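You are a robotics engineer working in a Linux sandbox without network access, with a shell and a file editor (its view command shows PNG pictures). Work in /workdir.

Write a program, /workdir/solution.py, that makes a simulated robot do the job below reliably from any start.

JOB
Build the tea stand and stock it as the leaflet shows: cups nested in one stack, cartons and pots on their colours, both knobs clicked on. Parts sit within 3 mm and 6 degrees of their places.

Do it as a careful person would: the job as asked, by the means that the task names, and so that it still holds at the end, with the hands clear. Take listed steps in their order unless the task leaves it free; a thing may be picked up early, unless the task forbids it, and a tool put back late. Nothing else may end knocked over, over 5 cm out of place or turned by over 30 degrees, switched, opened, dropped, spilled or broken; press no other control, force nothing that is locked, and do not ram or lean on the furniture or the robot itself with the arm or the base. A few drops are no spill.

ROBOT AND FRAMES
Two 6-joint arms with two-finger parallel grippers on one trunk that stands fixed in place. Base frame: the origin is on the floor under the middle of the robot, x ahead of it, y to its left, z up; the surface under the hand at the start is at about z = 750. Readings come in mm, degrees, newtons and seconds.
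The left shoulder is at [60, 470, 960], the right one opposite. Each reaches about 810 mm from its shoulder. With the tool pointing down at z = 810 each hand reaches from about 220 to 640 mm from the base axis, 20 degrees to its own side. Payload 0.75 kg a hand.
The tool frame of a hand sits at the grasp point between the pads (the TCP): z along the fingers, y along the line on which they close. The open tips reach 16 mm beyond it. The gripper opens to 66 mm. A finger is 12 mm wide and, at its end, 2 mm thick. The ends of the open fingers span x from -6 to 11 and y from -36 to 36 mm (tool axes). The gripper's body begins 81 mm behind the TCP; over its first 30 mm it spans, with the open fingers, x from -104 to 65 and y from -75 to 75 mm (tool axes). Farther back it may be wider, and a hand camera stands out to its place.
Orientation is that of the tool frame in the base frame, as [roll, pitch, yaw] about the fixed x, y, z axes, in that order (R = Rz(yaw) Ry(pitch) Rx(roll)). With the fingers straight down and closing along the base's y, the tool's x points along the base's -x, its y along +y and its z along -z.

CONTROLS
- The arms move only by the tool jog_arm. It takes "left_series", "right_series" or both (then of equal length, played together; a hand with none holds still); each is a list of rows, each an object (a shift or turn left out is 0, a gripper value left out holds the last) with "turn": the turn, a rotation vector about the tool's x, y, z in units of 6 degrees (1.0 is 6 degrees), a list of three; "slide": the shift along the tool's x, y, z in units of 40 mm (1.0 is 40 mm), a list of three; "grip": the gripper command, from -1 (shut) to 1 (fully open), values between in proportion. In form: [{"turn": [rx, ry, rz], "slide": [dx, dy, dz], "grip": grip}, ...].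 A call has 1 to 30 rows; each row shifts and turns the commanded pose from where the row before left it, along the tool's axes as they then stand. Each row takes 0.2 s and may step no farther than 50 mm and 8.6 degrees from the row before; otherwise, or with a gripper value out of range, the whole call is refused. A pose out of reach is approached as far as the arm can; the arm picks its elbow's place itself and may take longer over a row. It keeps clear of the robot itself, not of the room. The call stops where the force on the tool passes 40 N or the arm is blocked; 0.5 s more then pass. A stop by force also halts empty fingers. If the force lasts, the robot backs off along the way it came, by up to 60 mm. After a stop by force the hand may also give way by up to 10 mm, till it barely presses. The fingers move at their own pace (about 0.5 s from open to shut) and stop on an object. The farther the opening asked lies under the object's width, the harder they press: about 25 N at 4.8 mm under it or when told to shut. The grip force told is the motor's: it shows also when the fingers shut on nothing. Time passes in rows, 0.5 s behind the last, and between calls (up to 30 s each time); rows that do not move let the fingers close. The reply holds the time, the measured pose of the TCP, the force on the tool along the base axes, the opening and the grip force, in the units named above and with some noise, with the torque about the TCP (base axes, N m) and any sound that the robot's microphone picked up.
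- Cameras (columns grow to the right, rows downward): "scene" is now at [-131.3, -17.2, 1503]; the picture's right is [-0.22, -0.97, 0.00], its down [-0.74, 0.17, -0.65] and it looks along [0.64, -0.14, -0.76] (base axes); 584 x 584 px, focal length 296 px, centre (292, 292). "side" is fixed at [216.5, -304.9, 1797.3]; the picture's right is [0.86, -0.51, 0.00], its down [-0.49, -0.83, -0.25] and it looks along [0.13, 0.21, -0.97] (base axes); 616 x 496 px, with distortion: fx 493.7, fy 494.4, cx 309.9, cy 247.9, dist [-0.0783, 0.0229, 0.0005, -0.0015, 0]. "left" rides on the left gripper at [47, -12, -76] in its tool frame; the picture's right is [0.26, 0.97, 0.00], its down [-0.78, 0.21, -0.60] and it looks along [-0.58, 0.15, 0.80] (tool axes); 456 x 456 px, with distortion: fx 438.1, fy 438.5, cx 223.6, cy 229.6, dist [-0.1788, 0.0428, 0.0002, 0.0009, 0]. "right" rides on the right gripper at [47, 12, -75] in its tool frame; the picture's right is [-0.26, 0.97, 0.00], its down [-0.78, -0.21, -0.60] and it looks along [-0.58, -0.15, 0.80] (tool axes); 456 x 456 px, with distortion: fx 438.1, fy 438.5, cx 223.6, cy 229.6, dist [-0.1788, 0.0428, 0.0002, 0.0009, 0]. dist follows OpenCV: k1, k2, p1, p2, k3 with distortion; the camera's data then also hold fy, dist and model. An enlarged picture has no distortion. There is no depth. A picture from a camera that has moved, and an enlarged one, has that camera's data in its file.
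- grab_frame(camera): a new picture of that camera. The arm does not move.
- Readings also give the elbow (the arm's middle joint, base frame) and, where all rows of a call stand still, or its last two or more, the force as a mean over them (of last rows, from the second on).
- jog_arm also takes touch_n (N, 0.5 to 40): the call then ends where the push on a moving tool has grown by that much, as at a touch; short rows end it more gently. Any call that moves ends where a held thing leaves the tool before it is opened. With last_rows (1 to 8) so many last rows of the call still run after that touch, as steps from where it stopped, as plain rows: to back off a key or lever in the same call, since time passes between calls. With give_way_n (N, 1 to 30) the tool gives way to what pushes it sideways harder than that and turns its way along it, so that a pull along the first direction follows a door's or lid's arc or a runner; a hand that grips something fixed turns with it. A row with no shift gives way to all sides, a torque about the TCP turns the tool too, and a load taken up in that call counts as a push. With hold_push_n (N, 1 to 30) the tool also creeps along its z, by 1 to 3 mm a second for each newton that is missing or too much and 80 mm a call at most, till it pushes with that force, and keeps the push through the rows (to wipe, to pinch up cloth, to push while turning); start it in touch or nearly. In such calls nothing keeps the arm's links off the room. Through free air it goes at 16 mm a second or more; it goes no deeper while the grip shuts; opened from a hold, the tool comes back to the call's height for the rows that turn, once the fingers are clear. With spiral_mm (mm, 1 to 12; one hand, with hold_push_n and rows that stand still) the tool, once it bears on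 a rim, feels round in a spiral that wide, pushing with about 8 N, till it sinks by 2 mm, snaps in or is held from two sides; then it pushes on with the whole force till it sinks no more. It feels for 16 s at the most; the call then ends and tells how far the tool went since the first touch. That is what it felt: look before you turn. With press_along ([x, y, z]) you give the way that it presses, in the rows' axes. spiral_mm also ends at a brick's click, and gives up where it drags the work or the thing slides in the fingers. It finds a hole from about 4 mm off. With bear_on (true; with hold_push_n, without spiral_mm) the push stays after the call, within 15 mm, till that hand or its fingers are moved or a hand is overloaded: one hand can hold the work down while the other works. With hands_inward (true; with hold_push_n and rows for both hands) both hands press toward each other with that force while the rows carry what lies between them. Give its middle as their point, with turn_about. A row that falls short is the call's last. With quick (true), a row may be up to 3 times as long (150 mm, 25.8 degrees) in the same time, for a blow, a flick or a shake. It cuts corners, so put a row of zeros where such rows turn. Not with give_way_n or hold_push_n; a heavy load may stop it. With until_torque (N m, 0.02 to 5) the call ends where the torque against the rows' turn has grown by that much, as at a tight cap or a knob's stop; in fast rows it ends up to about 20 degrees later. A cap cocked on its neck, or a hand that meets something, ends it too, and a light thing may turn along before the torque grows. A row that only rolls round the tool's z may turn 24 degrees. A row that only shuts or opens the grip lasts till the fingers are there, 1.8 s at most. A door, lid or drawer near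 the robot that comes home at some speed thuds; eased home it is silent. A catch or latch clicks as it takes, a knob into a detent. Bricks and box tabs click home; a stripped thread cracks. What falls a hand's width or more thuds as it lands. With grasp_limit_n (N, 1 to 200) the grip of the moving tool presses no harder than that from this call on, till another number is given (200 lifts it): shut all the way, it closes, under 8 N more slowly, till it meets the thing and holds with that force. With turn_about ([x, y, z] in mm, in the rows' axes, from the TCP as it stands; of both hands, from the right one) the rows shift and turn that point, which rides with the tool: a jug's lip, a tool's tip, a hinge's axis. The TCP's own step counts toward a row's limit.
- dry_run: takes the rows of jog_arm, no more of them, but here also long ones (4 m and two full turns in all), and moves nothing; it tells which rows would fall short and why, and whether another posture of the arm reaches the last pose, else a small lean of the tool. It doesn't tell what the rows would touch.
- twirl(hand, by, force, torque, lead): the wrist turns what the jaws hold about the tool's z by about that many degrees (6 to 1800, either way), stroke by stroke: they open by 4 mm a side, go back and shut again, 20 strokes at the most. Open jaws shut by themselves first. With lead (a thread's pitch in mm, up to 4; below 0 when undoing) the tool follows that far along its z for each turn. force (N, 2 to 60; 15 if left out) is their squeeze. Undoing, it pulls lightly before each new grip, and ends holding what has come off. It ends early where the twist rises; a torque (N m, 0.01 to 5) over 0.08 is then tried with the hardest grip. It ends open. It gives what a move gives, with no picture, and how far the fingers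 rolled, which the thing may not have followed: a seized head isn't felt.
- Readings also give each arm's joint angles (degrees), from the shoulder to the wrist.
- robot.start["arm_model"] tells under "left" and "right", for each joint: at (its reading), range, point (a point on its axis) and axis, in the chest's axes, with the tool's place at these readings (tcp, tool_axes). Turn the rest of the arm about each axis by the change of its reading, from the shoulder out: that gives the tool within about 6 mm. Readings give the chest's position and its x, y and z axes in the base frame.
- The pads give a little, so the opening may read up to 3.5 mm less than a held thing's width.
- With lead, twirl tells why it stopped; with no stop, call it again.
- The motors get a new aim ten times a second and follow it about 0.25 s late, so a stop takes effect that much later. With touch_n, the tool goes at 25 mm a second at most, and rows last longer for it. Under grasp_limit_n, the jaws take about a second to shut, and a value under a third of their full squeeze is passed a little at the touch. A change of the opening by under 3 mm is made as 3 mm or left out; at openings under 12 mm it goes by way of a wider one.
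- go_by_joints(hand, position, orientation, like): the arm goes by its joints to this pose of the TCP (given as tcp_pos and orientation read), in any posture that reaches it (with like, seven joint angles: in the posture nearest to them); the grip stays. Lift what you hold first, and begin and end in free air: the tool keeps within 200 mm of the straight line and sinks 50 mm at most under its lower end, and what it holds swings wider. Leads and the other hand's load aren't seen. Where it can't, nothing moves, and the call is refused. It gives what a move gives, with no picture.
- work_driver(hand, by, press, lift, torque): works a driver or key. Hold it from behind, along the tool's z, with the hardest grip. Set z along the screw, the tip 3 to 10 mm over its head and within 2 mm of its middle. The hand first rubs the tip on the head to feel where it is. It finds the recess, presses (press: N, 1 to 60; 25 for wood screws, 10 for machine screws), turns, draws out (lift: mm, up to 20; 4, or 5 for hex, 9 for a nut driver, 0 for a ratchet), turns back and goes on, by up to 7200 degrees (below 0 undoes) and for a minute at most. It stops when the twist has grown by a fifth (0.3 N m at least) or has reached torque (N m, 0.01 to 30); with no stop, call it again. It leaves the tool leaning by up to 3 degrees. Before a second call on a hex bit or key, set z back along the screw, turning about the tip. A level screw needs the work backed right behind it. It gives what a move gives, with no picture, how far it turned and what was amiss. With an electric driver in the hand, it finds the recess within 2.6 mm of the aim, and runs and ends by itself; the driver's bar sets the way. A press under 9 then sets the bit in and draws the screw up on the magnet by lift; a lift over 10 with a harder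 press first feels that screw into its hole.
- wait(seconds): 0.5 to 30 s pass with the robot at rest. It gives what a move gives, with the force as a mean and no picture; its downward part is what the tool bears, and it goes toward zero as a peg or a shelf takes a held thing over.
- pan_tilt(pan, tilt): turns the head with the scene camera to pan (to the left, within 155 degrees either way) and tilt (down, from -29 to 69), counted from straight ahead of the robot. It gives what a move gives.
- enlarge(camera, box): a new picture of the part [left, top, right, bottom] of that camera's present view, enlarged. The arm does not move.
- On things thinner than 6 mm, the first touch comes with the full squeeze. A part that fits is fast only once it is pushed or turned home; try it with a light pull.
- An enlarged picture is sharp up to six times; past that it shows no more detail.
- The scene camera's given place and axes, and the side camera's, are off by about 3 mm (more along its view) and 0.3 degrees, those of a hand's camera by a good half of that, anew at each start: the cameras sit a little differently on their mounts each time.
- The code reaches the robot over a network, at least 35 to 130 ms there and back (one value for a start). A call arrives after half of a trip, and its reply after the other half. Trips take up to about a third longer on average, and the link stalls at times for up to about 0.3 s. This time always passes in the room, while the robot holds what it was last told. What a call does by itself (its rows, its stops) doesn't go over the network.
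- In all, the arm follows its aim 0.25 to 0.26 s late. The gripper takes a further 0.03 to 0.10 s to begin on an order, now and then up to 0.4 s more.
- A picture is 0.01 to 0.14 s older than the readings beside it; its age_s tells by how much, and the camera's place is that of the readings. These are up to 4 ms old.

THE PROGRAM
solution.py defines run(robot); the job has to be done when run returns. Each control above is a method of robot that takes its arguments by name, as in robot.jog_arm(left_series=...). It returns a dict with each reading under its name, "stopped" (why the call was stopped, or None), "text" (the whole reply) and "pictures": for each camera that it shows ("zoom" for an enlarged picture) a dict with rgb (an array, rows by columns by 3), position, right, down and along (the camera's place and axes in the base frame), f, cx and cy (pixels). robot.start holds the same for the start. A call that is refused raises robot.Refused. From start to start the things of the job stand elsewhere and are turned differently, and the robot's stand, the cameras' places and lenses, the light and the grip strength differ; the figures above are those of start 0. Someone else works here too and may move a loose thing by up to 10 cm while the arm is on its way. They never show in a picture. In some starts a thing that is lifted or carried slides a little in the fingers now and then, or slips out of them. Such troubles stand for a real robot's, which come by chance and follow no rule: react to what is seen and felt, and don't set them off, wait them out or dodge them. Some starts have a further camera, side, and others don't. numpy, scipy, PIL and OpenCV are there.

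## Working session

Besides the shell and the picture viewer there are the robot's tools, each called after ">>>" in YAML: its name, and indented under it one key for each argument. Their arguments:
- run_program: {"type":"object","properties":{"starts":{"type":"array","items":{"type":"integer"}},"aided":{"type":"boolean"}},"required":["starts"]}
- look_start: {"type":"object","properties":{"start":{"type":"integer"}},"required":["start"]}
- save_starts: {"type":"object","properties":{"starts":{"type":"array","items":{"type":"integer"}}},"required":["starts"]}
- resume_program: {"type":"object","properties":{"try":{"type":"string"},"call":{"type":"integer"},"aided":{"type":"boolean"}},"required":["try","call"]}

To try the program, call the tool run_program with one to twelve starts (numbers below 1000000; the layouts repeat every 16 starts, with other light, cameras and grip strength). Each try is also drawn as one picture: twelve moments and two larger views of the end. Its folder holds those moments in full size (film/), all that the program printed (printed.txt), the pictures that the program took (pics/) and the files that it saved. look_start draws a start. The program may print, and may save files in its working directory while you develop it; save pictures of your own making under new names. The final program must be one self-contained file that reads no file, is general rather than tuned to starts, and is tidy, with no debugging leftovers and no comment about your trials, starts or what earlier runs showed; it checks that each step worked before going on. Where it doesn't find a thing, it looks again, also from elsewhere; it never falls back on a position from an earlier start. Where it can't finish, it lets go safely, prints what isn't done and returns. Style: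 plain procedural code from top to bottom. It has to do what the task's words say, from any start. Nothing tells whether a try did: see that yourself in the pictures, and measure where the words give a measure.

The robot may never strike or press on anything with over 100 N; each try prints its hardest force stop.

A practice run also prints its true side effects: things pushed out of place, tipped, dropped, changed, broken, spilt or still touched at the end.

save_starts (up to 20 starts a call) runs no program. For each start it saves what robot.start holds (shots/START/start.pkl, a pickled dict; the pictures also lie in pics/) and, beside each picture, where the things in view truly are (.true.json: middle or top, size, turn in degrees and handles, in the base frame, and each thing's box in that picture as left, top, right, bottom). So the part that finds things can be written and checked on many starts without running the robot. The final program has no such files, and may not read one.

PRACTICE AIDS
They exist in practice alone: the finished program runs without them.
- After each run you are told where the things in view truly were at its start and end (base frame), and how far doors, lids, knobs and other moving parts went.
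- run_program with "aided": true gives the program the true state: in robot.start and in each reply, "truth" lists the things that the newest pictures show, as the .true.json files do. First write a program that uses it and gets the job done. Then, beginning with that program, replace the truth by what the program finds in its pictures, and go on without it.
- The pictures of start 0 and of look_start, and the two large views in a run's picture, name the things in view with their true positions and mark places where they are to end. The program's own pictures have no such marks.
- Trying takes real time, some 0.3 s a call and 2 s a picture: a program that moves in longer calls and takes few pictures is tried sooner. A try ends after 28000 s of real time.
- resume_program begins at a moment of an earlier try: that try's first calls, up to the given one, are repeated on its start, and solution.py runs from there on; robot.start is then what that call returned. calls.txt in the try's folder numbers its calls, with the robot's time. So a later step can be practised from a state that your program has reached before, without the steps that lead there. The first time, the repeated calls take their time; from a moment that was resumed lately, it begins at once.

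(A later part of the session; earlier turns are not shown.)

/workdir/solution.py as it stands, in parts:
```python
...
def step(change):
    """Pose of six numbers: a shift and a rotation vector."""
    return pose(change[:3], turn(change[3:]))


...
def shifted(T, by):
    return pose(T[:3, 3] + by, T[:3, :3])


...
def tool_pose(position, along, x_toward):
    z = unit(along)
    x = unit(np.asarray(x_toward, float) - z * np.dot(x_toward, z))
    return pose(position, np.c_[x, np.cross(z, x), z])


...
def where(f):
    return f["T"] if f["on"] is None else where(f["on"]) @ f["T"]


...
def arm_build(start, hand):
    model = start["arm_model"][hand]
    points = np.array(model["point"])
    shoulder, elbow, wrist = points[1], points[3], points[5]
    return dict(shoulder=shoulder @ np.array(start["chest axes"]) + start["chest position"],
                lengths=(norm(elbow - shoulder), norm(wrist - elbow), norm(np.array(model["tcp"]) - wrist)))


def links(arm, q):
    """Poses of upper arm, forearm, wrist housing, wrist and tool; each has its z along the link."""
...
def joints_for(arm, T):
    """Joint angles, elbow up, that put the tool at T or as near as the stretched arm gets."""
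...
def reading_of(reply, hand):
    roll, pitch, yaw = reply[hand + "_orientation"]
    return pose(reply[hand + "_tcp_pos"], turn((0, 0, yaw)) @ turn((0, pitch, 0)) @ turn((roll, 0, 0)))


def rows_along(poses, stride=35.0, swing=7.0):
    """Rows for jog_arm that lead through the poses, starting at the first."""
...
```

```bash
cd /workdir; ls; ls src tmp runs; wc -l src/*.py dev.py; cat src/00_head.py src/10_geometry.py
```

```text
dev.py
mont.py
pics
runs
shots
solution.py
src
start0
tmp
runs:
002_start0
003_start0
004_start0
005_start0
005_start14
005_start3
005_start9
006_start12

src:
00_head.py
10_geometry.py
20_parts.py
30_vision.py
40_arm.py
base0.py
e1.py
e2.py

tmp:
C.pkl
a.png
all.png
b.png
e2.pkl
rect.py
sc0.pkl
t1.py
t2.py
t3.py
t4.py
t5.py
   12 src/00_head.py
  197 src/10_geometry.py
   75 src/20_parts.py
  253 src/30_vision.py
   51 src/40_arm.py
   58 src/base0.py
   40 src/e1.py
   47 src/e2.py
   38 dev.py
  771 total
"""Builds the tea stand of the leaflet and stocks it."""
import cv2
import numpy as np
from numpy.linalg import norm
from scipy.spatial import ConvexHull

EDGE_STEP = 1.5          # mm between the points that stand for an edge
ROUND_EDGE = 500         # edges numbered from here on are outlines of round faces
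DARK = 6.0               # added to pixel values before their logarithm is taken
UP = np.array([0.0, 0.0, 1.0])


# ---------------------------------------------------------------- poses (4 x 4 matrices; mm and degrees)

def pose(position=(0, 0, 0), rotation=None):
    T = np.eye(4)
    T[:3, 3] = position
    if rotation is not None:
        T[:3, :3] = rotation
    return T


def turn(vector):
    """Rotation matrix of a rotation vector."""
    return cv2.Rodrigues(np.radians(np.asarray(vector, float)))[0]


def turn_vector(R):
    sine = np.array([R[2, 1] - R[1, 2], R[0, 2] - R[2, 0], R[1, 0] - R[0, 1]]) / 2
    size, cosine = norm(sine), (np.trace(R) - 1) / 2
    if size < 1e-4:
        return np.degrees(sine if cosine > 0 else cv2.Rodrigues(np.ascontiguousarray(R))[0].ravel())
    return np.degrees(sine / size * np.arctan2(size, cosine))


def step(change):
    """Pose of six numbers: a shift and a rotation vector."""
    return pose(change[:3], turn(change[3:]))


def difference(A, B):
    """The six numbers that lead from pose A to pose B, in A's axes."""
    D = inverse(A) @ B
    return np.r_[D[:3, 3], turn_vector(D[:3, :3])]


def inverse(T):
    return pose(-T[:3, :3].T @ T[:3, 3], T[:3, :3].T)


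def apply(T, points):
    return np.asarray(points, float) @ T[:3, :3].T + T[:3, 3]


def flat(x, y, z, yaw=0.0):
    return pose((x, y, z), turn((0, 0, yaw)))


def shifted(T, by):
    return pose(T[:3, 3] + by, T[:3, :3])


def unit(v):
    v = np.asarray(v, float)
    return v / np.maximum(norm(v, axis=-1, keepdims=True), 1e-12)


def yaw_of(T):
    return np.degrees(np.arctan2(T[1, 0], T[0, 0]))


def tilt_of(T):
    return np.degrees(np.arccos(np.clip(T[2, 2], -1, 1)))


def tool_pose(position, along, x_toward):
    z = unit(along)
    x = unit(np.asarray(x_toward, float) - z * np.dot(x_toward, z))
    return pose(position, np.c_[x, np.cross(z, x), z])


# ---------------------------------------------------------------- convex solids, from which all shapes are made

def hull(corners, colour=None, lines=(), holes=()):
    """A convex solid. One without a colour only hides what is behind it."""
    corners = np.asarray(corners, float)
    planes = np.unique(np.round(ConvexHull(corners).equations, 5), axis=0)
    return dict(normals=planes[:, :3], offsets=-planes[:, 3], cone=None, corners=corners,
                colour=colour, lines=list(lines), rings=[], holes=list(holes))


def prism(outline, y0, y1, colour=None, holes=()):
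    """A convex outline in x and z, drawn out along y."""
    front, back = ([(x, y, z) for x, z in outline] for y in (y0, y1))
    lines = list(zip(front, back)) + [(side[i - 1], side[i]) for side in (front, back) for i in range(len(side))]
    return hull(front + back, colour, lines, holes)


def block(x, y, z, colour=None, holes=()):
    return prism([(x[0], z[0]), (x[1], z[0]), (x[1], z[1]), (x[0], z[1])], y[0], y[1], colour, holes)


def drum(x, y, z, radii, colour=None, holes=()):
    """An upright cylinder or cone, with one radius for each of its two heights."""
    slope = (radii[1] - radii[0]) / (z[1] - z[0])
    corners = [(x + r * np.cos(a), y + r * np.sin(a), h) for r, h in zip(radii, z) for a in np.arange(12) * np.pi / 6]
    return dict(normals=np.array([[0, 0, -1.0], [0, 0, 1.0]]), offsets=np.array([-z[0], z[1]], float),
                cone=(x, y, radii[0] - slope * z[0], slope), corners=np.array(corners), colour=colour,
                lines=[], rings=[(x, y, h, r) for h, r in zip(z, radii)], holes=list(holes))


def shape(solids):
    """Several solids as one body, with points along all their edges."""
    points, tangents, edges = [np.zeros((0, 3))], [np.zeros((0, 3))], [np.zeros(0, int)]
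    for piece in [p for s in solids for p in [s] + s["holes"] if p["colour"] is not None]:
        for a, b in piece["lines"]:
            span = np.subtract(b, a)
            count = int(norm(span) / EDGE_STEP)
            if count > 1:
                points.append(a + np.outer((np.arange(count) + 0.5) / count, span))
                tangents.append(np.tile(unit(span), (count, 1)))
                edges.append(np.full(count, len(edges)))
        for x, y, z, r in piece["rings"]:
            a = np.linspace(0, 2 * np.pi, 4 * int(np.pi * r / EDGE_STEP / 2), endpoint=False)
            points.append(np.c_[x + r * np.cos(a), y + r * np.sin(a), z + 0 * a])
            tangents.append(np.c_[-np.sin(a), np.cos(a), 0 * a])
            edges.append(np.full(len(a), len(edges)))
    corners = np.vstack([s["corners"] for s in solids])
    low, high = corners.min(0), corners.max(0)
    return dict(solids=solids, points=np.vstack(points), tangents=np.vstack(tangents), edges=np.concatenate(edges),
                corners=corners, low=low, high=high, middle=(low + high) / 2, radius=norm(high - low) / 2 + 2)


def crossing(solid, origin, rays):
    """Where rays enter and leave a convex solid, and by which faces (-1: the round one)."""
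    rate = solid["normals"] @ rays.T
    rate[rate == 0] = 1e-12
    t = (solid["offsets"] - solid["normals"] @ origin)[:, None] / rate
    entering, leaving = np.where(rate < 0, t, -np.inf), np.where(rate > 0, t, np.inf)
    face_in, face_out = entering.argmax(0), leaving.argmin(0)
    t_in, t_out = entering.max(0), leaving.min(0)
    if solid["cone"]:
        x, y, radius, slope = solid["cone"]
        start = np.array([origin[0] - x, origin[1] - y, radius + slope * origin[2]])
        way, sign = rays * (1, 1, slope), np.array([1, 1, -1])
        a, b, c = way ** 2 @ sign + 1e-12, way @ (start * sign), start ** 2 @ sign
        root = np.sqrt(np.maximum(b * b - a * c, 0))
        first, second = (-b - root) / a, (-b + root) / a
        first = np.where((a < 0) & (way[:, 2] < 0), -np.inf, np.where(b * b < a * c, np.inf, first))
        second = np.where((a < 0) & (way[:, 2] > 0), np.inf, second)
        face_in, face_out = np.where(first > t_in, -1, face_in), np.where(second < t_out, -1, face_out)
        t_in, t_out = np.maximum(t_in, first), np.minimum(t_out, second)
    return t_in, t_out, face_in, face_out


def face_normals(solid, faces, points):
    normals = solid["normals"][faces]
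    if solid["cone"]:
        x, y, _, slope = solid["cone"]
        around = unit(np.c_[unit(points[:, :2] - (x, y)), np.full(len(points), -slope)])
        normals = np.where(faces[:, None] < 0, around, normals)
    return normals


def cast(bodies, origin, rays):
    """Distance, body and expected log colour that each unit ray meets. Bodies are (shape, pose) pairs."""
    depth, owner = np.full(len(rays), 1e5), np.full(len(rays), -1)
    colour = np.full((len(rays), 3), np.nan)
    for index, (body, T) in enumerate(bodies):
        centre = apply(T, body["middle"]) - origin
        near = np.flatnonzero(centre @ centre - (rays @ centre) ** 2 < body["radius"] ** 2)
        if not len(near):
            continue
        start, ways = (origin - T[:3, 3]) @ T[:3, :3], rays[near] @ T[:3, :3]
        for solid in body["solids"]:
            t, t_out, face, _ = crossing(solid, start, ways)
            hit = np.flatnonzero((t < t_out) & (t > 0) & (t < depth[near]))
            if not len(hit):
                continue
            t, t_out, way = t[hit], t_out[hit], ways[hit]
            normal = face_normals(solid, face[hit], start + t[:, None] * way)
            paint = np.tile(np.array(solid["colour"] or (np.nan,) * 3, float), (len(hit), 1))
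            for hole in solid["holes"]:
                h_in, h_out, _, h_face = crossing(hole, start, way)
                inside = np.flatnonzero((h_in < t + 0.02) & (t < h_out))
                if len(inside):
                    t[inside] = h_out[inside]
                    normal[inside] = -face_normals(hole, h_face[inside], start + t[inside, None] * way[inside])
                    paint[inside] = hole["colour"] or np.nan
            seen = (t < t_out - 0.02) & (t < depth[near[hit]])
            where = near[hit[seen]]
            depth[where], owner[where] = t[seen], index
            colour[where] = np.log(paint[seen] * (0.62 + 0.38 * normal[seen] @ T[2, :3])[:, None] + DARK)
    return depth, owner, colour


def distance_to(body, T, points):
    """How far the points are from a body, at least; below zero inside. Holes count as filled."""
    local = (points - T[:3, 3]) @ T[:3, :3]
    best = np.full(len(points), np.inf)
    for solid in body["solids"]:
        beyond = (solid["normals"] @ local.T - solid["offsets"][:, None]).max(0)
        if solid["cone"]:
            x, y, radius, slope = solid["cone"]
            beyond = np.maximum(beyond, np.hypot(local[:, 0] - x, local[:, 1] - y) - radius - slope * local[:, 2])
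        best = np.minimum(best, beyond)
    return best
```

```bash
cd /workdir; cat src/20_parts.py src/30_vision.py
```

```text
# ---------------------------------------------------------------- the kit (origin at the foot, x along the long side)

WALNUT, BIRCH, TEAL, OAK = (118, 76, 52), (165, 135, 90), (42, 88, 94), (130, 118, 82)
GROOVE, RECESS, CUP_BROWN = (52, 30, 18), (84, 54, 38), (100, 60, 38)
PAINT = {"green": (48, 125, 66), "red": (150, 44, 42), "yellow": (185, 145, 28),
         "white": (180, 180, 180), "black": (36, 36, 42)}
TRAY_Z, TABLE_Z = 755.0, 750.0
DECK, GROOVE_DEPTH, RECESS_DEPTH = 26.0, 8.0, 8.0
WALL_Y, DIVIDER_X, PANEL_X, CUP_X = 42.0, 45.0, 135.0, -90.0
POCKET_X = {"green": -27.0, "red": 0.0, "yellow": 27.0, "white": 69.6, "black": 110.6}


def base_shape():
    floor = DECK - RECESS_DEPTH
    holes = [block((-150.5, 150.5), (y - 3.25, y + 3.25), (DECK - GROOVE_DEPTH, DECK), GROOVE) for y in (-WALL_Y, WALL_Y)]
    holes.append(drum(CUP_X, 0, (floor, DECK), (24.75, 24.75), RECESS))
    marks = []
    for colour, x in POCKET_X.items():
        if colour in ("white", "black"):
            holes.append(drum(x, 0, (floor, DECK), (17.75, 17.75), RECESS))
        else:
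            holes.append(block((x - 11.75, x + 11.75), (-28.75, 28.75), (floor, DECK), RECESS))
        radius = 12 if colour in ("white", "black") else 9
        marks.append(drum(x, 0, (floor, floor + 0.3), (radius, radius), PAINT[colour]))
    return shape([block((-160, 160), (-60, 60), (12, DECK), WALNUT, holes), block((-158, 158), (-56, 56), (0, 12))] + marks)


def wall_shape():
    ends = [-150] + [x + side * 3.3 for x in (-PANEL_X, -DIVIDER_X, DIVIDER_X, PANEL_X) for side in (-1, 1)] + [150]
    teeth = [prism([(a, 36), (b, 36), (b, 54), (b - 2, 56), (a + 2, 56), (a, 54)], -3, 3, BIRCH)
             for a, b in zip(ends[::2], ends[1::2])]
    return shape([block((-150, 150), (-3, 3), (0, 36), BIRCH)] + teeth)


def cross_plate(half_outline, more=()):
    """A plate with two slots from below, which straddle the long walls."""
    outline = half_outline + [(-x, z) for x, z in half_outline[::-1]]
    ends = [-58, -WALL_Y - 3.3, -WALL_Y + 3.3, WALL_Y - 3.3, WALL_Y + 3.3, 58]
    legs = [prism([(a + 1.5, 0), (b - 1.5, 0), (b, 1.5), (b, 24.5), (a, 24.5), (a, 1.5)], -3, 3, BIRCH)
            for a, b in zip(ends[::2], ends[1::2])]
    return shape([prism([(-58, 24.5), (58, 24.5)] + outline, -3, 3, BIRCH)] + legs + list(more))


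def tray_shape():
    """The tray with its holders and the table under it, seen from where the base lies when it is delivered."""
    solids = [block((-368, 368), (-185, 125), (-5, 0), TEAL), block((-650, 650), (-215, 520), (-30, -5), OAK)]
    solids += [block((x - 8, x + 8), (y - 8.5, y + 8.5), (0, 10)) for x in (-110, 110) for y in (-93, -146)]
    solids += [block((x - 9.5, x + 9.5), (21, 81), (0, 12)) for x in (205, 245, 285, 325)]
    solids += [block((x - 4, x + 4), (88, 118), (0, 16)) for x in (-90, 90)]
    solids += [block((x - 4, x + 4), (-190, 130), (-5, 5)) for x in (-368, 368)]
    solids += [block((-372, 372), (y - 4, y + 4), (-5, 5)) for y in (-186, 126)]
    for solid in solids:
        solid["lines"] = []
    return shape(solids)


SHAPES = {
    "base": base_shape(),
    "wall": wall_shape(),
    "tray": tray_shape(),
    "divider": cross_plate([(58, 60), (52, 66)]),
    "panel": cross_plate([(58, 60), (20, 131), (14, 135)], [drum(0, 0, (135, 157), (3, 3), WALNUT)]),
    "rail": shape([block((-155, 155), (-12, 12), (0, 10), WALNUT,
                         [drum(x, 0, (0, 10), (4, 4), GROOVE) for x in (-PANEL_X, PANEL_X)])]),
    "cup": shape([drum(0, 0, (0, 60), (22.5, 29.6), CUP_BROWN, [drum(0, 0, (4, 60), (22.5, 28.9))]),
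                  drum(0, 0, (60, 61.8), (30.7, 30.7), (200, 200, 200), [drum(0, 0, (60, 61.8), (28.9, 28.9))])]),
    "knob": shape([drum(0, 0, (0, 15.5), (9.9, 9.9), PAINT["red"]), drum(0, 0, (15.5, 20), (9.9, 7), PAINT["red"])]),
}
for name in ("green", "red", "yellow"):
    SHAPES[name] = shape([block((-28, 28), (-11, 11), (0, 78), PAINT[name])])
for name in ("white", "black"):
    SHAPES[name] = shape([drum(0, 0, (0, 70), (17, 17), PAINT[name], [drum(0, 0, (3, 70), (15.3, 15.3))]),
                          drum(0, 0, (70, 100), (13.5, 16))])


# ---------------------------------------------------------------- cameras

def project(picture, X):
    """Pixels of points that are given in the camera's axes."""
    x, y = X[:, 0] / X[:, 2], X[:, 1] / X[:, 2]
    if "dist" in picture:
        k1, k2, p1, p2, k3 = picture["dist"]
        r2 = np.minimum(x * x + y * y, 1.5)
        gain = 1 + r2 * (k1 + r2 * (k2 + r2 * k3))
        x, y = x * gain + 2 * p1 * x * y + p2 * (r2 + 2 * x * x), y * gain + p1 * (r2 + 2 * y * y) + 2 * p2 * x * y
    return np.c_[picture["f"] * x + picture["cx"], picture.get("fy", picture["f"]) * y + picture["cy"]]


def sight(picture, pixels):
    """Unit rays through pixels, in the camera's axes."""
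    focal = np.array([picture["f"], picture.get("fy", picture["f"])])
    rays = np.c_[(pixels - (picture["cx"], picture["cy"])) / focal, np.ones(len(pixels))]
    for _ in range(6 if "dist" in picture else 0):
        rays[:, :2] += (pixels - project(picture, rays)) / focal
    return unit(rays)


def stated_pose(picture):
    u, _, v = np.linalg.svd(np.c_[picture["right"], picture["down"], picture["along"]])
    return pose(picture["position"], u @ v)


def in_picture(picture, pixels, border=0):
    height, width = picture["rgb"].shape[:2]
    return np.all((pixels > border) & (pixels < (width - border, height - border)), axis=-1)


def read_pixels(image, pixels):
    where = np.ascontiguousarray(pixels - 0.5, np.float32)
    return cv2.remap(image, where, None, cv2.INTER_LINEAR, borderMode=cv2.BORDER_REPLICATE)


# ---------------------------------------------------------------- fitting shapes to the edges in pictures
# A frame is a dict with a pose "T", given in the frame "on" or in the world. A thing is a frame with a "shape".
# A view is a picture with the "frame" of its camera.

def frame(T, on=None, **more):
    return dict(T=np.array(T, float), on=on, **more)


def where(f):
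    return f["T"] if f["on"] is None else where(f["on"]) @ f["T"]


def rides_on(f, carrier):
    return f is carrier or (f["on"] is not None and rides_on(f["on"], carrier))


def outline_points(body, eye):
    """Edge points of a body, with the lines along which its round faces turn away from the eye."""
    points, tangents, edges = [body["points"]], [body["tangents"]], [body["edges"]]
    for solid in body["solids"]:
        if solid["cone"] and solid["colour"] is not None:
            x, y, radius, slope = solid["cone"]
            z = np.arange(-solid["offsets"][0] + 1, solid["offsets"][1] - 0.9, EDGE_STEP)
            cosine = (radius + slope * eye[2]) / max(np.hypot(eye[0] - x, eye[1] - y), 1e-6)
            for side in (-1, 1) if abs(cosine) < 0.95 and len(z) else ():
                a = np.arctan2(eye[1] - y, eye[0] - x) + side * np.arccos(cosine)
                points.append(np.c_[x + (radius + slope * z) * np.cos(a), y + (radius + slope * z) * np.sin(a), z])
                tangents.append(np.tile(unit([slope * np.cos(a), slope * np.sin(a), 1]), (len(z), 1)))
                edges.append(np.full(len(z), ROUND_EDGE + len(edges)))
    return np.vstack(points), np.vstack(tangents), np.concatenate(edges)


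def expected_edges(view, things, bodies, spacing=5.0):
    """For each thing, the edge points that this view should show, and the change of colour across each."""
    C = where(view["frame"])
    found = []
    for thing in things:
        M = inverse(C) @ where(thing)
        points, tangents, edges = outline_points(thing["shape"], inverse(M)[:3, 3])
        X = apply(M, points)
        X[:, 2] = np.maximum(X[:, 2], 1e-3)
        pixels = project(view, X)
        along = project(view, X + 0.1 * tangents @ M[:3, :3].T) - pixels
        pitch = norm(along, axis=1) * 10 * EDGE_STEP
        run = np.floor(np.cumsum(np.minimum(pitch / spacing, 1)))
        keep = in_picture(view, pixels, 5) & (X[:, 2] > 15) & (np.diff(run, prepend=0) > 0)
        keep &= pitch > 0.25 * EDGE_STEP * view["f"] / X[:, 2]
        if keep.any():
            found.append(dict(view=view, thing=thing, points=points[keep], edges=edges[keep], pixels=pixels[keep],
                              across=unit(along[keep])[:, ::-1] * (1, -1), range=norm(X[keep], axis=1)))
    if not found:
        return []
    pixels, across, reach, edges = (np.concatenate([g[key] for g in found]) for key in ("pixels", "across", "range", "edges"))
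    aside = np.maximum(0.4, 0.15 * view["f"] / reach)[:, None] * across
    probes = np.vstack([pixels + k * aside + k * (2.2 * across if abs(k) > 1 else 0) / 2 for k in (-1, 1, -2, 2)])
    depth, owner, colour = cast([(b["shape"], where(b)) for b in bodies], C[:3, 3], sight(view, probes) @ C[:3, :3].T)
    depth, owner, colour = depth.reshape(4, -1), owner.reshape(4, -1), colour.reshape(4, -1, 3)
    index = np.concatenate([np.full(len(g["points"]), [b is g["thing"] for b in bodies].index(True)) for g in found])
    slack = 1.0 + 3 * norm(aside, axis=1) * reach / view["f"]
    slack = np.where(edges >= ROUND_EDGE, slack + 6, slack)
    real = ((owner[:2] == index) & (abs(depth[:2] - reach) < slack)).any(0) & (depth[:2] > reach - slack - 5).all(0)
    change = colour[1] - colour[0]
    with np.errstate(invalid="ignore"):
        size = norm(change, axis=1)
        real &= (size > 0.25) & (norm(colour[2] - colour[0], axis=1) + norm(colour[3] - colour[1], axis=1) < 0.6 * size)
    start = 0
    for group in found:
        part = slice(start, start + len(group["points"]))
        start = part.stop
        group["change"] = change[part]
        for key in ("points", "edges", "pixels", "across", "range", "change"):
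            group[key] = group[key][real[part]]
    return [g for g in found if len(g["points"])]


def locate(group, free):
    """Pixels of a group's points, and how they move with the six numbers of each free frame."""
    view = group["view"]
    C = where(view["frame"])
    P = apply(where(group["thing"]), group["points"])
    X = (P - C[:3, 3]) @ C[:3, :3]
    pixels = project(view, X)
    slope = np.stack([project(view, X + 0.01 * axis) - pixels for axis in C[:3, :3]], axis=2) * 100
    J = np.zeros((len(P), 2, 6 * len(free)))
    for k, f in enumerate(free):
        sign = int(rides_on(group["thing"], f)) - int(rides_on(view["frame"], f))
        if sign:
            F = where(f)
            shift = sign * slope @ F[:3, :3]
            lever = (P - F[:3, 3]) @ F[:3, :3]
            J[:, :, 6 * k:6 * k + 6] = np.concatenate([shift, np.radians(np.cross(lever[:, None], shift))], axis=2)
    return pixels, J


def edge_strength(group, pixels, reach, width=1.0):
    """The picture's change of colour of the expected kind, at whole steps of width pixels across each edge point."""
    view, across = group["view"], group["across"]
    if width not in view.setdefault("smooth", {}):
        view["smooth"][width] = cv2.GaussianBlur(view["rgb"].astype(np.float32), (0, 0), 0.7 * width)
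    line = pixels[:, None] + width * np.arange(-reach - 1, reach + 2)[None, :, None] * across[:, None]
    along = (across[:, ::-1] * (1, -1))[:, None]
    profile = sum(read_pixels(view["smooth"][width], line + k * along) for k in (-1.5, 0, 1.5)) / 3
    weights = unit(group["change"]) / (profile.mean(1) + DARK)
    return np.einsum("nsc,nc->ns", profile[:, 2:] - profile[:, :-2], weights) / 2


def find_edges(group, pixels, reach, doubt):
    """For each edge point, how far across it the picture's edge lies, and how clear that edge is (0 to 1)."""
    strength = edge_strength(group, pixels, reach + 1)
    middle, offsets = strength[:, 1:-1], np.arange(-reach, reach + 1)
    peak = (middle >= strength[:, :-2]) & (middle > strength[:, 2:])
    clear = np.clip(middle / (0.03 + 0.08 * norm(group["change"], axis=1))[:, None], 0, 1.5) * peak
    best = (clear * np.exp(-0.5 * (offsets / doubt) ** 2)).argmax(1)
    rows = np.arange(len(best))
    before, at, after = (strength[rows, best + k] for k in range(3))
    fine = np.clip((before - after) / np.minimum(2 * (before - 2 * at + after), -1e-9), -0.5, 0.5)
    return offsets[best] + fine, np.clip((clear[rows, best] - 0.3) / 0.6, 0, 1)


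def refine(groups, free, priors, schedule):
    """Robust least squares on the free frames. Priors are (pose, covariance) pairs. Returns the covariance."""
    stiffness = np.zeros((6 * len(free),) * 2)
    for k, (_, covariance) in enumerate(priors):
        stiffness[6 * k:6 * k + 6, 6 * k:6 * k + 6] = np.linalg.inv(covariance)
    for doubt in schedule:
        rows, misses, weights, scales = [np.zeros((0, len(stiffness)))], [[]], [[]], [[]]
        for group in groups:
            pixels, J = locate(group, free)
            miss, clear = find_edges(group, pixels, int(2 * doubt + 1), doubt)
            blur = np.hypot(0.25, group["thing"].get("play", 0.06) * group["view"]["f"] / group["range"])
            crowd = np.bincount(group["edges"])[group["edges"]]
            group.update(pixels=pixels, miss=miss, good=(clear > 0.3) & (abs(miss) < 0.6 + 2 * blur))
            rows.append(np.einsum("ni,nij->nj", group["across"], J))
            misses.append(miss)
            weights.append(clear / blur ** 2 / (1 + crowd / 8))
            scales.append(np.hypot(0.5 * doubt, blur))
        J, miss, weight, scale = (np.concatenate(a) for a in (rows, misses, weights, scales))
        drift = np.concatenate([difference(T, f["T"]) for f, (T, _) in zip(free, priors)])
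        change = np.zeros(len(stiffness))
        for _ in range(5):
            w = weight / (1 + ((miss - J @ change) / scale) ** 2) ** 2
            H = (J.T * w) @ J + stiffness
            change = np.linalg.solve(H, J.T @ (w * miss) - stiffness @ drift)
        for k, f in enumerate(free):
            f["T"] = f["T"] @ step(change[6 * k:6 * k + 6])
    return np.linalg.inv(H)


def search(groups, f, covariance, rounds=4, count=500):
    """Moves one frame to where the edges agree best, among poses drawn from its covariance."""
    located = [(g,) + locate(g, [f]) for g in groups]
    located = [item for item in located if item[2].any()]
    if not located:
        return
    total = sum(len(pixels) for _, pixels, _ in located)
    some = slice(None, None, max(1, total // 260))
    random = np.random.default_rng(0)
    root = np.linalg.cholesky(covariance)
    J = np.concatenate([J[some] for _, _, J in located]) @ root
    sizes, axes = np.linalg.eigh(np.einsum("nij,nik->jk", J, J) / len(J))
    sizes, root = np.sqrt(np.maximum(sizes, 1e-9)), root @ axes
    spread = norm(sizes)
    if spread < 1.2:
        return
    leaders, jitter = np.zeros((1, 6)), np.ones(6)
    for width in np.geomspace(np.clip(spread / 4, 1.5, 7), 1.2, rounds):
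        trials = np.repeat(leaders, count // len(leaders), axis=0)
        trials = np.vstack([leaders, trials + random.normal(size=trials.shape) * jitter])
        score = -0.004 * len(J) * (trials ** 2).sum(1)
        for group, pixels, slope in located:
            moved = pixels[some] + np.einsum("nij,hj->hni", slope[some] @ root, trials)
            gradient = read_pixels(gradients(group["view"], width), moved)
            wanted = (group["across"][some, :, None] * unit(group["change"][some])[:, None]).reshape(-1, 6)
            wanted = wanted / (0.08 + 0.15 * norm(group["change"][some], axis=1, keepdims=True))
            score += np.tanh(np.einsum("hnc,nc->hn", gradient, wanted.astype(np.float32))).sum(1)
        leaders = trials[np.argsort(-score)[:8]]
        jitter = np.minimum(0.6, 0.6 * width / sizes)
    f["T"] = f["T"] @ step(root @ leaders[0])


def gradients(view, width):
    width = round(width * 2) / 2
    if width not in view.setdefault("gradients", {}):
        smooth = cv2.GaussianBlur(np.log(view["rgb"].astype(np.float32) + DARK), (0, 0), width)
        view["gradients"][width] = np.dstack([cv2.Sobel(smooth, -1, *d, scale=width / 8) for d in ((1, 0), (0, 1))])
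    return view["gradients"][width]


def spread_of(*sigmas):
    return np.diag(np.square(np.array(sigmas, float)))


def fit(views, things, bodies, loose):
    """Fits frames, given as (frame, covariance) pairs, so that the things' edges lie on the pictures' edges."""
    free = [f for f, _ in loose]
    priors = [(f["T"].copy(), covariance) for f, covariance in loose]
    groups = [g for view in views for g in expected_edges(view, things, bodies)]
    for k, (f, covariance) in enumerate(loose):
        settled = [g for g in groups if not any(rides_on(g["thing"], later) != rides_on(g["view"]["frame"], later)
                                                and c.max() > 0.5 for later, c in loose[k + 1:])]
        search(settled or groups, f, covariance)
    refine(groups, free, priors, (2.5, 1.5))
    groups = [g for view in views for g in expected_edges(view, things, bodies)]
    covariance = refine(groups, free, priors, (1.5, 1.0, 0.8))
    for k, f in enumerate(free):
        f["covariance"] = covariance[6 * k:6 * k + 6, 6 * k:6 * k + 6]
    return groups, covariance


def agreement(groups, thing=None, view=None):
    """The share of expected edge points that were found, and their number."""
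    good = [g["good"] for g in groups if (thing is None or g["thing"] is thing) and (view is None or g["view"] is view)]
    good = np.concatenate(good + [np.zeros(0, bool)])
    return good.sum() / max(len(good), 1), int(good.sum())
```

```bash
cd /workdir; cat src/40_arm.py dev.py src/e2.py; cat mont.py
```

```text
# ---------------------------------------------------------------- the arms' build
# Joint angles here: heading, lean of the upper arm, bend of the elbow, forearm roll, wrist bend, tool roll.

def arm_build(start, hand):
    model = start["arm_model"][hand]
    points = np.array(model["point"])
    shoulder, elbow, wrist = points[1], points[3], points[5]
    return dict(shoulder=shoulder @ np.array(start["chest axes"]) + start["chest position"],
                lengths=(norm(elbow - shoulder), norm(wrist - elbow), norm(np.array(model["tcp"]) - wrist)))


def links(arm, q):
    """Poses of upper arm, forearm, wrist housing, wrist and tool; each has its z along the link."""
    upper_length, fore_length, hand_length = arm["lengths"]
    upper = pose(arm["shoulder"], turn((0, 0, q[0])) @ turn((0, q[1], 0)))
    fore = upper @ pose((0, 0, upper_length), turn((0, q[2], 0)))
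    housing = fore @ pose((0, 0, fore_length), turn((0, 0, q[3])))
    wrist = housing @ pose(rotation=turn((0, q[4], 0)))
    return upper, fore, housing, wrist, wrist @ pose((0, 0, hand_length), turn((0, 0, q[5])))


def joints_for(arm, T):
    """Joint angles, elbow up, that put the tool at T or as near as the stretched arm gets."""
    upper, fore, hand = arm["lengths"]
    wrist = T[:3, 3] - hand * T[:3, 2] - arm["shoulder"]
    reach = norm(wrist)
    heading = np.degrees(np.arctan2(wrist[1], wrist[0]))
    bend = np.arccos(np.clip((reach ** 2 - upper ** 2 - fore ** 2) / (2 * upper * fore), -1, 1))
    lean = np.arccos(wrist[2] / reach) - np.arctan2(fore * np.sin(bend), upper + fore * np.cos(bend))
    R = (turn((0, 0, heading)) @ turn((0, np.degrees(lean + bend), 0))).T @ T[:3, :3]
    rest = np.arctan2(R[1, 2], R[0, 2]), np.arccos(np.clip(R[2, 2], -1, 1)), np.arctan2(R[2, 1], -R[2, 0])
    return np.r_[heading, np.degrees([lean, bend, *rest])]


def reading_of(reply, hand):
    roll, pitch, yaw = reply[hand + "_orientation"]
    return pose(reply[hand + "_tcp_pos"], turn((0, 0, yaw)) @ turn((0, pitch, 0)) @ turn((roll, 0, 0)))


def rows_along(poses, stride=35.0, swing=7.0):
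    """Rows for jog_arm that lead through the poses, starting at the first."""
    rows = []
    for A, B in zip(poses, poses[1:]):
        shift, spin = B[:3, 3] - A[:3, 3], difference(A, B)[3:]
        count = max(1, int(np.ceil(max(norm(shift) / stride, norm(spin) / swing))))
        for i in range(count):
            axes = A[:3, :3] @ turn(spin * i / count)
            rows.append({"slide": (shift @ axes / count / 40).tolist(), "turn": (spin / count / 6).tolist()})
    return rows


import glob,pickle,time,sys,os
for _f in sorted(glob.glob('/workdir/src/[0-9]*.py')):
    exec(compile(open(_f).read(),_f,'exec'))
from PIL import Image
np.set_printoptions(precision=2,suppress=True,linewidth=170)
def draw(view,groups,s=1.5,gain=None):
    im=view['rgb'].astype(float); gain=gain or 230/np.percentile(im,98)
    im=cv2.resize((255*np.clip(im*gain/255,0,1)**.85).astype(np.uint8),None,fx=s,fy=s,interpolation=cv2.INTER_CUBIC)
    for g in groups:
        if g['view'] is view:
            for p,ok in zip(g['pixels'],g.get('good',np.ones(len(g['pixels']),bool))):
                cv2.circle(im,tuple(np.round((p*s-.5)*16).astype(int).tolist()),18,(0,255,0) if ok else (255,0,255),-1,cv2.LINE_AA,4)
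    return im
def sheet(ims,f,cols=3):
    h=max(i.shape[0] for i in ims);w=max(i.shape[1] for i in ims)
    W=np.zeros((h*((len(ims)+cols-1)//cols),w*cols,3),np.uint8)
    for k,i in enumerate(ims): W[k//cols*h:k//cols*h+i.shape[0],k%cols*w:k%cols*w+i.shape[1]]=i
    Image.fromarray(W).save(f)
def edge_report(G,shp,minn=6,thr=0.12):
    "per-edge triangulated offsets in the shape's frame"
    acc={}
    for g in G:
        if g['thing']['shape'] is not shp: continue
        _,J=locate(g,[g['thing']]); Jn=np.einsum('ni,nij->nj',g['across'],J)[:,:3]
        for j,p,e,m,ok in zip(Jn,g['points'],g['edges'],g['miss'],g['good']):
            acc.setdefault(e if e<500 else (500,int(p[2]//12)),[]).append((j,p,m,ok))
    for e,l in sorted(acc.items(),key=lambda a:str(a[0])):
        if len(l)<minn: continue
        J=np.array([a[0] for a in l]);p=np.array([a[1] for a in l]);m=np.array([a[2] for a in l]);ok=np.mean([a[3] for a in l])
        if isinstance(e,tuple):
            r=unit(p*[1,1,0]); print('  sil z',e[1]*12+6,len(l),'dr',np.median(m/(J*r).sum(1)).round(2)); continue
        allp=shp['points'][shp['edges']==e]; t=shp['tangents'][shp['edges']==e]; c=allp.mean(0)
        ring=abs(t.mean(0)).max()<.5
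        A=np.c_[(J*unit((p-c)*[1,1,0])).sum(1),J[:,2],J[:,0],J[:,1]] if ring else J
        x=np.zeros(A.shape[1])
        for _ in range(8):
            w=1/(1+((m-A@x)/.6)**2)**2; H=(A.T*w)@A+np.eye(len(x))*(np.array([1,1,8,8]) if ring else 1.5); x=np.linalg.solve(H,A.T@(w*m))
        if abs(x).max()>thr: print('  ring' if ring else '  line',c.round(1),norm(allp[0]-c).round(1) if ring else t[0].round(1),len(l),round(ok,2),x)
import pickle,time
def run(robot):
    t0=time.time(); log=[]; S={'r':robot.start}
    arms={h:arm_build(robot.start,h) for h in('left','right')}
    cmd={h:reading_of(robot.start,h) for h in arms}
    strip=lambda r:{k:v for k,v in r.items() if k not in('pictures','truth','text')}
    def go(h,*Ts,grip=None):
        rows=rows_along([cmd[h]]+list(Ts))
        if grip is not None: rows[0]['grip']=grip
        while rows:
            r=robot.jog_arm(**{h+'_series':rows[:30]}); rows=rows[30:]
            if r['stopped']: print('STOP',r['stopped'])
        cmd[h]=Ts[-1]; S['r']=r; return r
    def pic(h,tag,c=None,box=None):
        c=c or h
        p=robot.grab_frame(camera=c)['pictures'][c] if box is None else robot.enlarge(camera=c,box=box)['pictures']['zoom']
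        log.append(dict(p,cam=c,hand=h,tag=tag,cmd=cmd[h].copy(),r=strip(S['r'])))
    B=[t for t in robot.start['truth'] if t['name']=='stand base'][0]; c=np.array(B['centre'])
    park={'left':tool_pose([250,400,1080],[0,0,-1],[-1,0,0]),'right':tool_pose([250,-550,1080],[0,0,-1],[-1,0,0])}
    for h in arms: go(h,park[h])
    sp=robot.start['pictures']['scene']
    for dy in (-230,0,230):
        u,v=project(sp,apply(inverse(stated_pose(sp)),[c+[-20,dy,20]]))[0]; w=int(sp['f']*.2)
        pic('left','scene','scene',[int(u-w),int(v-w),int(u+w),int(v+w)])
    rng=np.random.default_rng(1)
    for h,s in (('right',-1),('left',1)):
        arm=arms[h]
        go(h,tool_pose([330,s*330,1100],[.6,-s*.5,-.4],[0,0,-1]))
        for g in (1,.3,-.3,-.8):
            go(h,cmd[h],cmd[h],cmd[h],grip=g); pic(h,'finger')
        go(h,cmd[h],grip=1)
        n=0
        while n<14:
            p=c+[rng.uniform(-150,40),s*rng.uniform(-60,170),rng.uniform(150,200)]
            z=unit([rng.uniform(-.3,.9),-s*rng.uniform(-.1,.9),-1]); a=rng.uniform(-np.pi,np.pi)
            T=tool_pose(p,z,[np.cos(a),np.sin(a),0]); q=joints_for(arm,T)
            look=T[:3,:3]@[-.58,0,.8]; cam=apply(T,[47,0,-76])
            if q[2]<22 or abs(q[5])>165 or not 20<q[4]<115 or look@unit(c-cam)<.95: continue
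            n+=1; q0=joints_for(arm,cmd[h]); m=int(abs(q-q0).max()/6)+1
            go(h,*[shifted(links(arm,q0+(q-q0)*i/m)[-1],[0,0,50*np.sin(np.pi*i/m)]) for i in range(1,m+1)]); pic(h,'pose')
            if n in(3,9):
                for sg in (1,-1,1,-1):
                    go(h,links(arm,q-sg*np.array([1.5,1.5,-2,4,3,4]))[-1],links(arm,q-sg*np.array([1.5,1.5,-2,4,3,4]))[-1],links(arm,q-sg*np.array([.7,.7,-1,2,1.5,2]))[-1],T); pic(h,'dither%+d'%sg)
                S['r']=robot.wait(seconds=2); pic(h,'waited')
        q=joints_for(arm,park[h]); q0=joints_for(arm,cmd[h]); m=int(abs(q-q0).max()/6)+1
        go(h,*[shifted(links(arm,q0+(q-q0)*i/m)[-1],[0,0,50*np.sin(np.pi*i/m)]) for i in range(1,m+1)])
    pickle.dump((robot.start,log),open('log.pkl','wb')); print('real',t0,time.time()-t0)
import sys
from PIL import Image
import numpy as np
def mont(files,out,cols=2,scale=1.0,gain=1.0):
    ims=[Image.open(f).convert('RGB') for f in files]
    ims=[Image.fromarray((255*np.clip(np.asarray(i)/255.*gain,0,1)**0.8).astype(np.uint8)) if gain!=1 else i for i in ims]
    ims=[i.resize((int(i.width*scale),int(i.height*scale)),Image.LANCZOS) for i in ims]
    w=max(i.width for i in ims);h=max(i.height for i in ims)
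    rows=(len(ims)+cols-1)//cols
    W=Image.new('RGB',(w*cols,h*rows))
    for k,i in enumerate(ims): W.paste(i,((k%cols)*w,(k//cols)*h))
    W.save(out)
if __name__=='__main__':
    mont(sys.argv[5:],sys.argv[1],int(sys.argv[2]),float(sys.argv[3]),float(sys.argv[4]))
```

View /workdir/runs/006_start12/pics/000_scene.png

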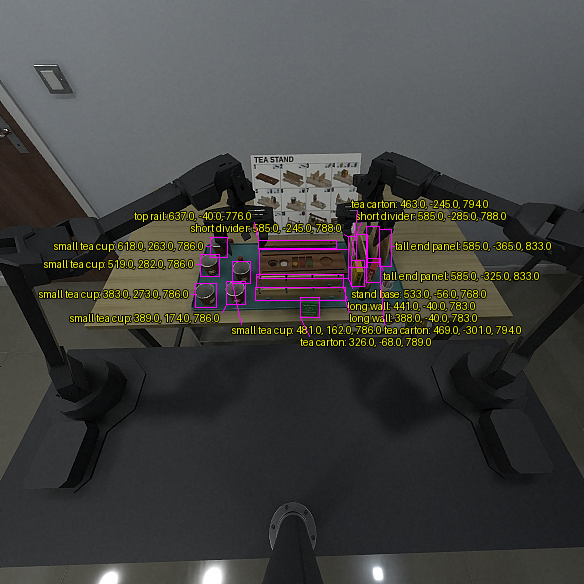

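```bash
cd /workdir; cat > src/e3.py <<'EOF'
import pickle,time
def run(robot):
    log=[]; S={'r':robot.start}
    arms={h:arm_build(robot.start,h) for h in('left','right')}
    cmd={h:reading_of(robot.start,h) for h in arms}
    rng=np.random.default_rng(1)
    def go(h,Ts,tag):
        rows=rows_along([cmd[h]]+list(Ts))
        while rows:
            r=robot.jog_arm(**{h+'_series':rows[:30]}); rows=rows[30:]
            if r['stopped']: print('STOP',r['stopped'])
        cmd[h]=Ts[-1]; S['r']=r
        q=joints_for(arms[h],reading_of(r,h))
        log.append(dict(h=h,tag=tag,t=r['time_s'],cmd=joints_for(arms[h],cmd[h]),q=q,T=reading_of(r,h),goal=S.get('goal'),F=r[h+'_contact_force'],ja=r[h+'_joint angles']))
        return q
    go('left',[tool_pose([250,400,1080],[0,0,-1],[-1,0,0])],'park')
    h='right'; arm=arms[h]; fk=lambda q:links(arm,q)[-1]
    W=np.array([.3,.6,.5,.3,.3,.3])
    for T0 in (tool_pose([480,-100,990],[.2,.5,-1],[-1,0,0]),tool_pose([520,-60,990],[0,.8,-1],[0,-1,0])):
        go(h,[T0],'far'); q0=joints_for(arm,T0)
        # slow staircases, all joints together
        for sg in (1,-1,1):
            for i in range(10):
                q0=q0+sg*np.array([.15,.2,-.2,.2,.2,.2]); go(h,[fk(q0)],'stair')
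        for mode in 'ABC':
            for k in range(4):
                G=shifted(T0,rng.normal(size=3)*8)@step(np.r_[0,0,0,rng.normal(size=3)*2]); S['goal']=G; g=joints_for(arm,G)
                qa=go(h,[shifted(G,[*rng.normal(size=2)*2,25])],mode+'up')
                c=g.copy()
                def dith(c): return [fk(c+W*a*s*[1,1,-1,1,1,1]) for a,s in zip((1.9,1.9,1.5,1.5,1.25,1.25,1.0,1.0,.8,.8,0),(1,1,-1,-1,1,1,-1,-1,1,1,1))]
                q=go(h,dith(c) if mode=='C' else [fk(c),fk(c)],mode+'0')
                sag=c-q-W*np.sign(q-qa)
                for it in range(5):
                    e=g-q
                    if mode=='A': c=c+e
                    if mode=='C': c=c+e*.8
                    if mode=='B':
                        c=np.where(abs(e)>.03,g+sag+W*np.sign(e)*.9,q+sag)
                    qn=go(h,dith(c) if mode=='C' else [fk(c)],mode+str(it+1))
                    if mode=='B':
                        mv=abs(qn-q)>.06; sag=np.where(mv,.5*sag+.5*(c-qn-W*.9*np.sign(qn-q)),sag+.5*e*(abs(e)>.03))
                    q=qn
    pickle.dump(log,open('log.pkl','wb'))
EOF
cat src/[0-9]*.py src/e3.py > solution.py
```

```text
(no output)
```

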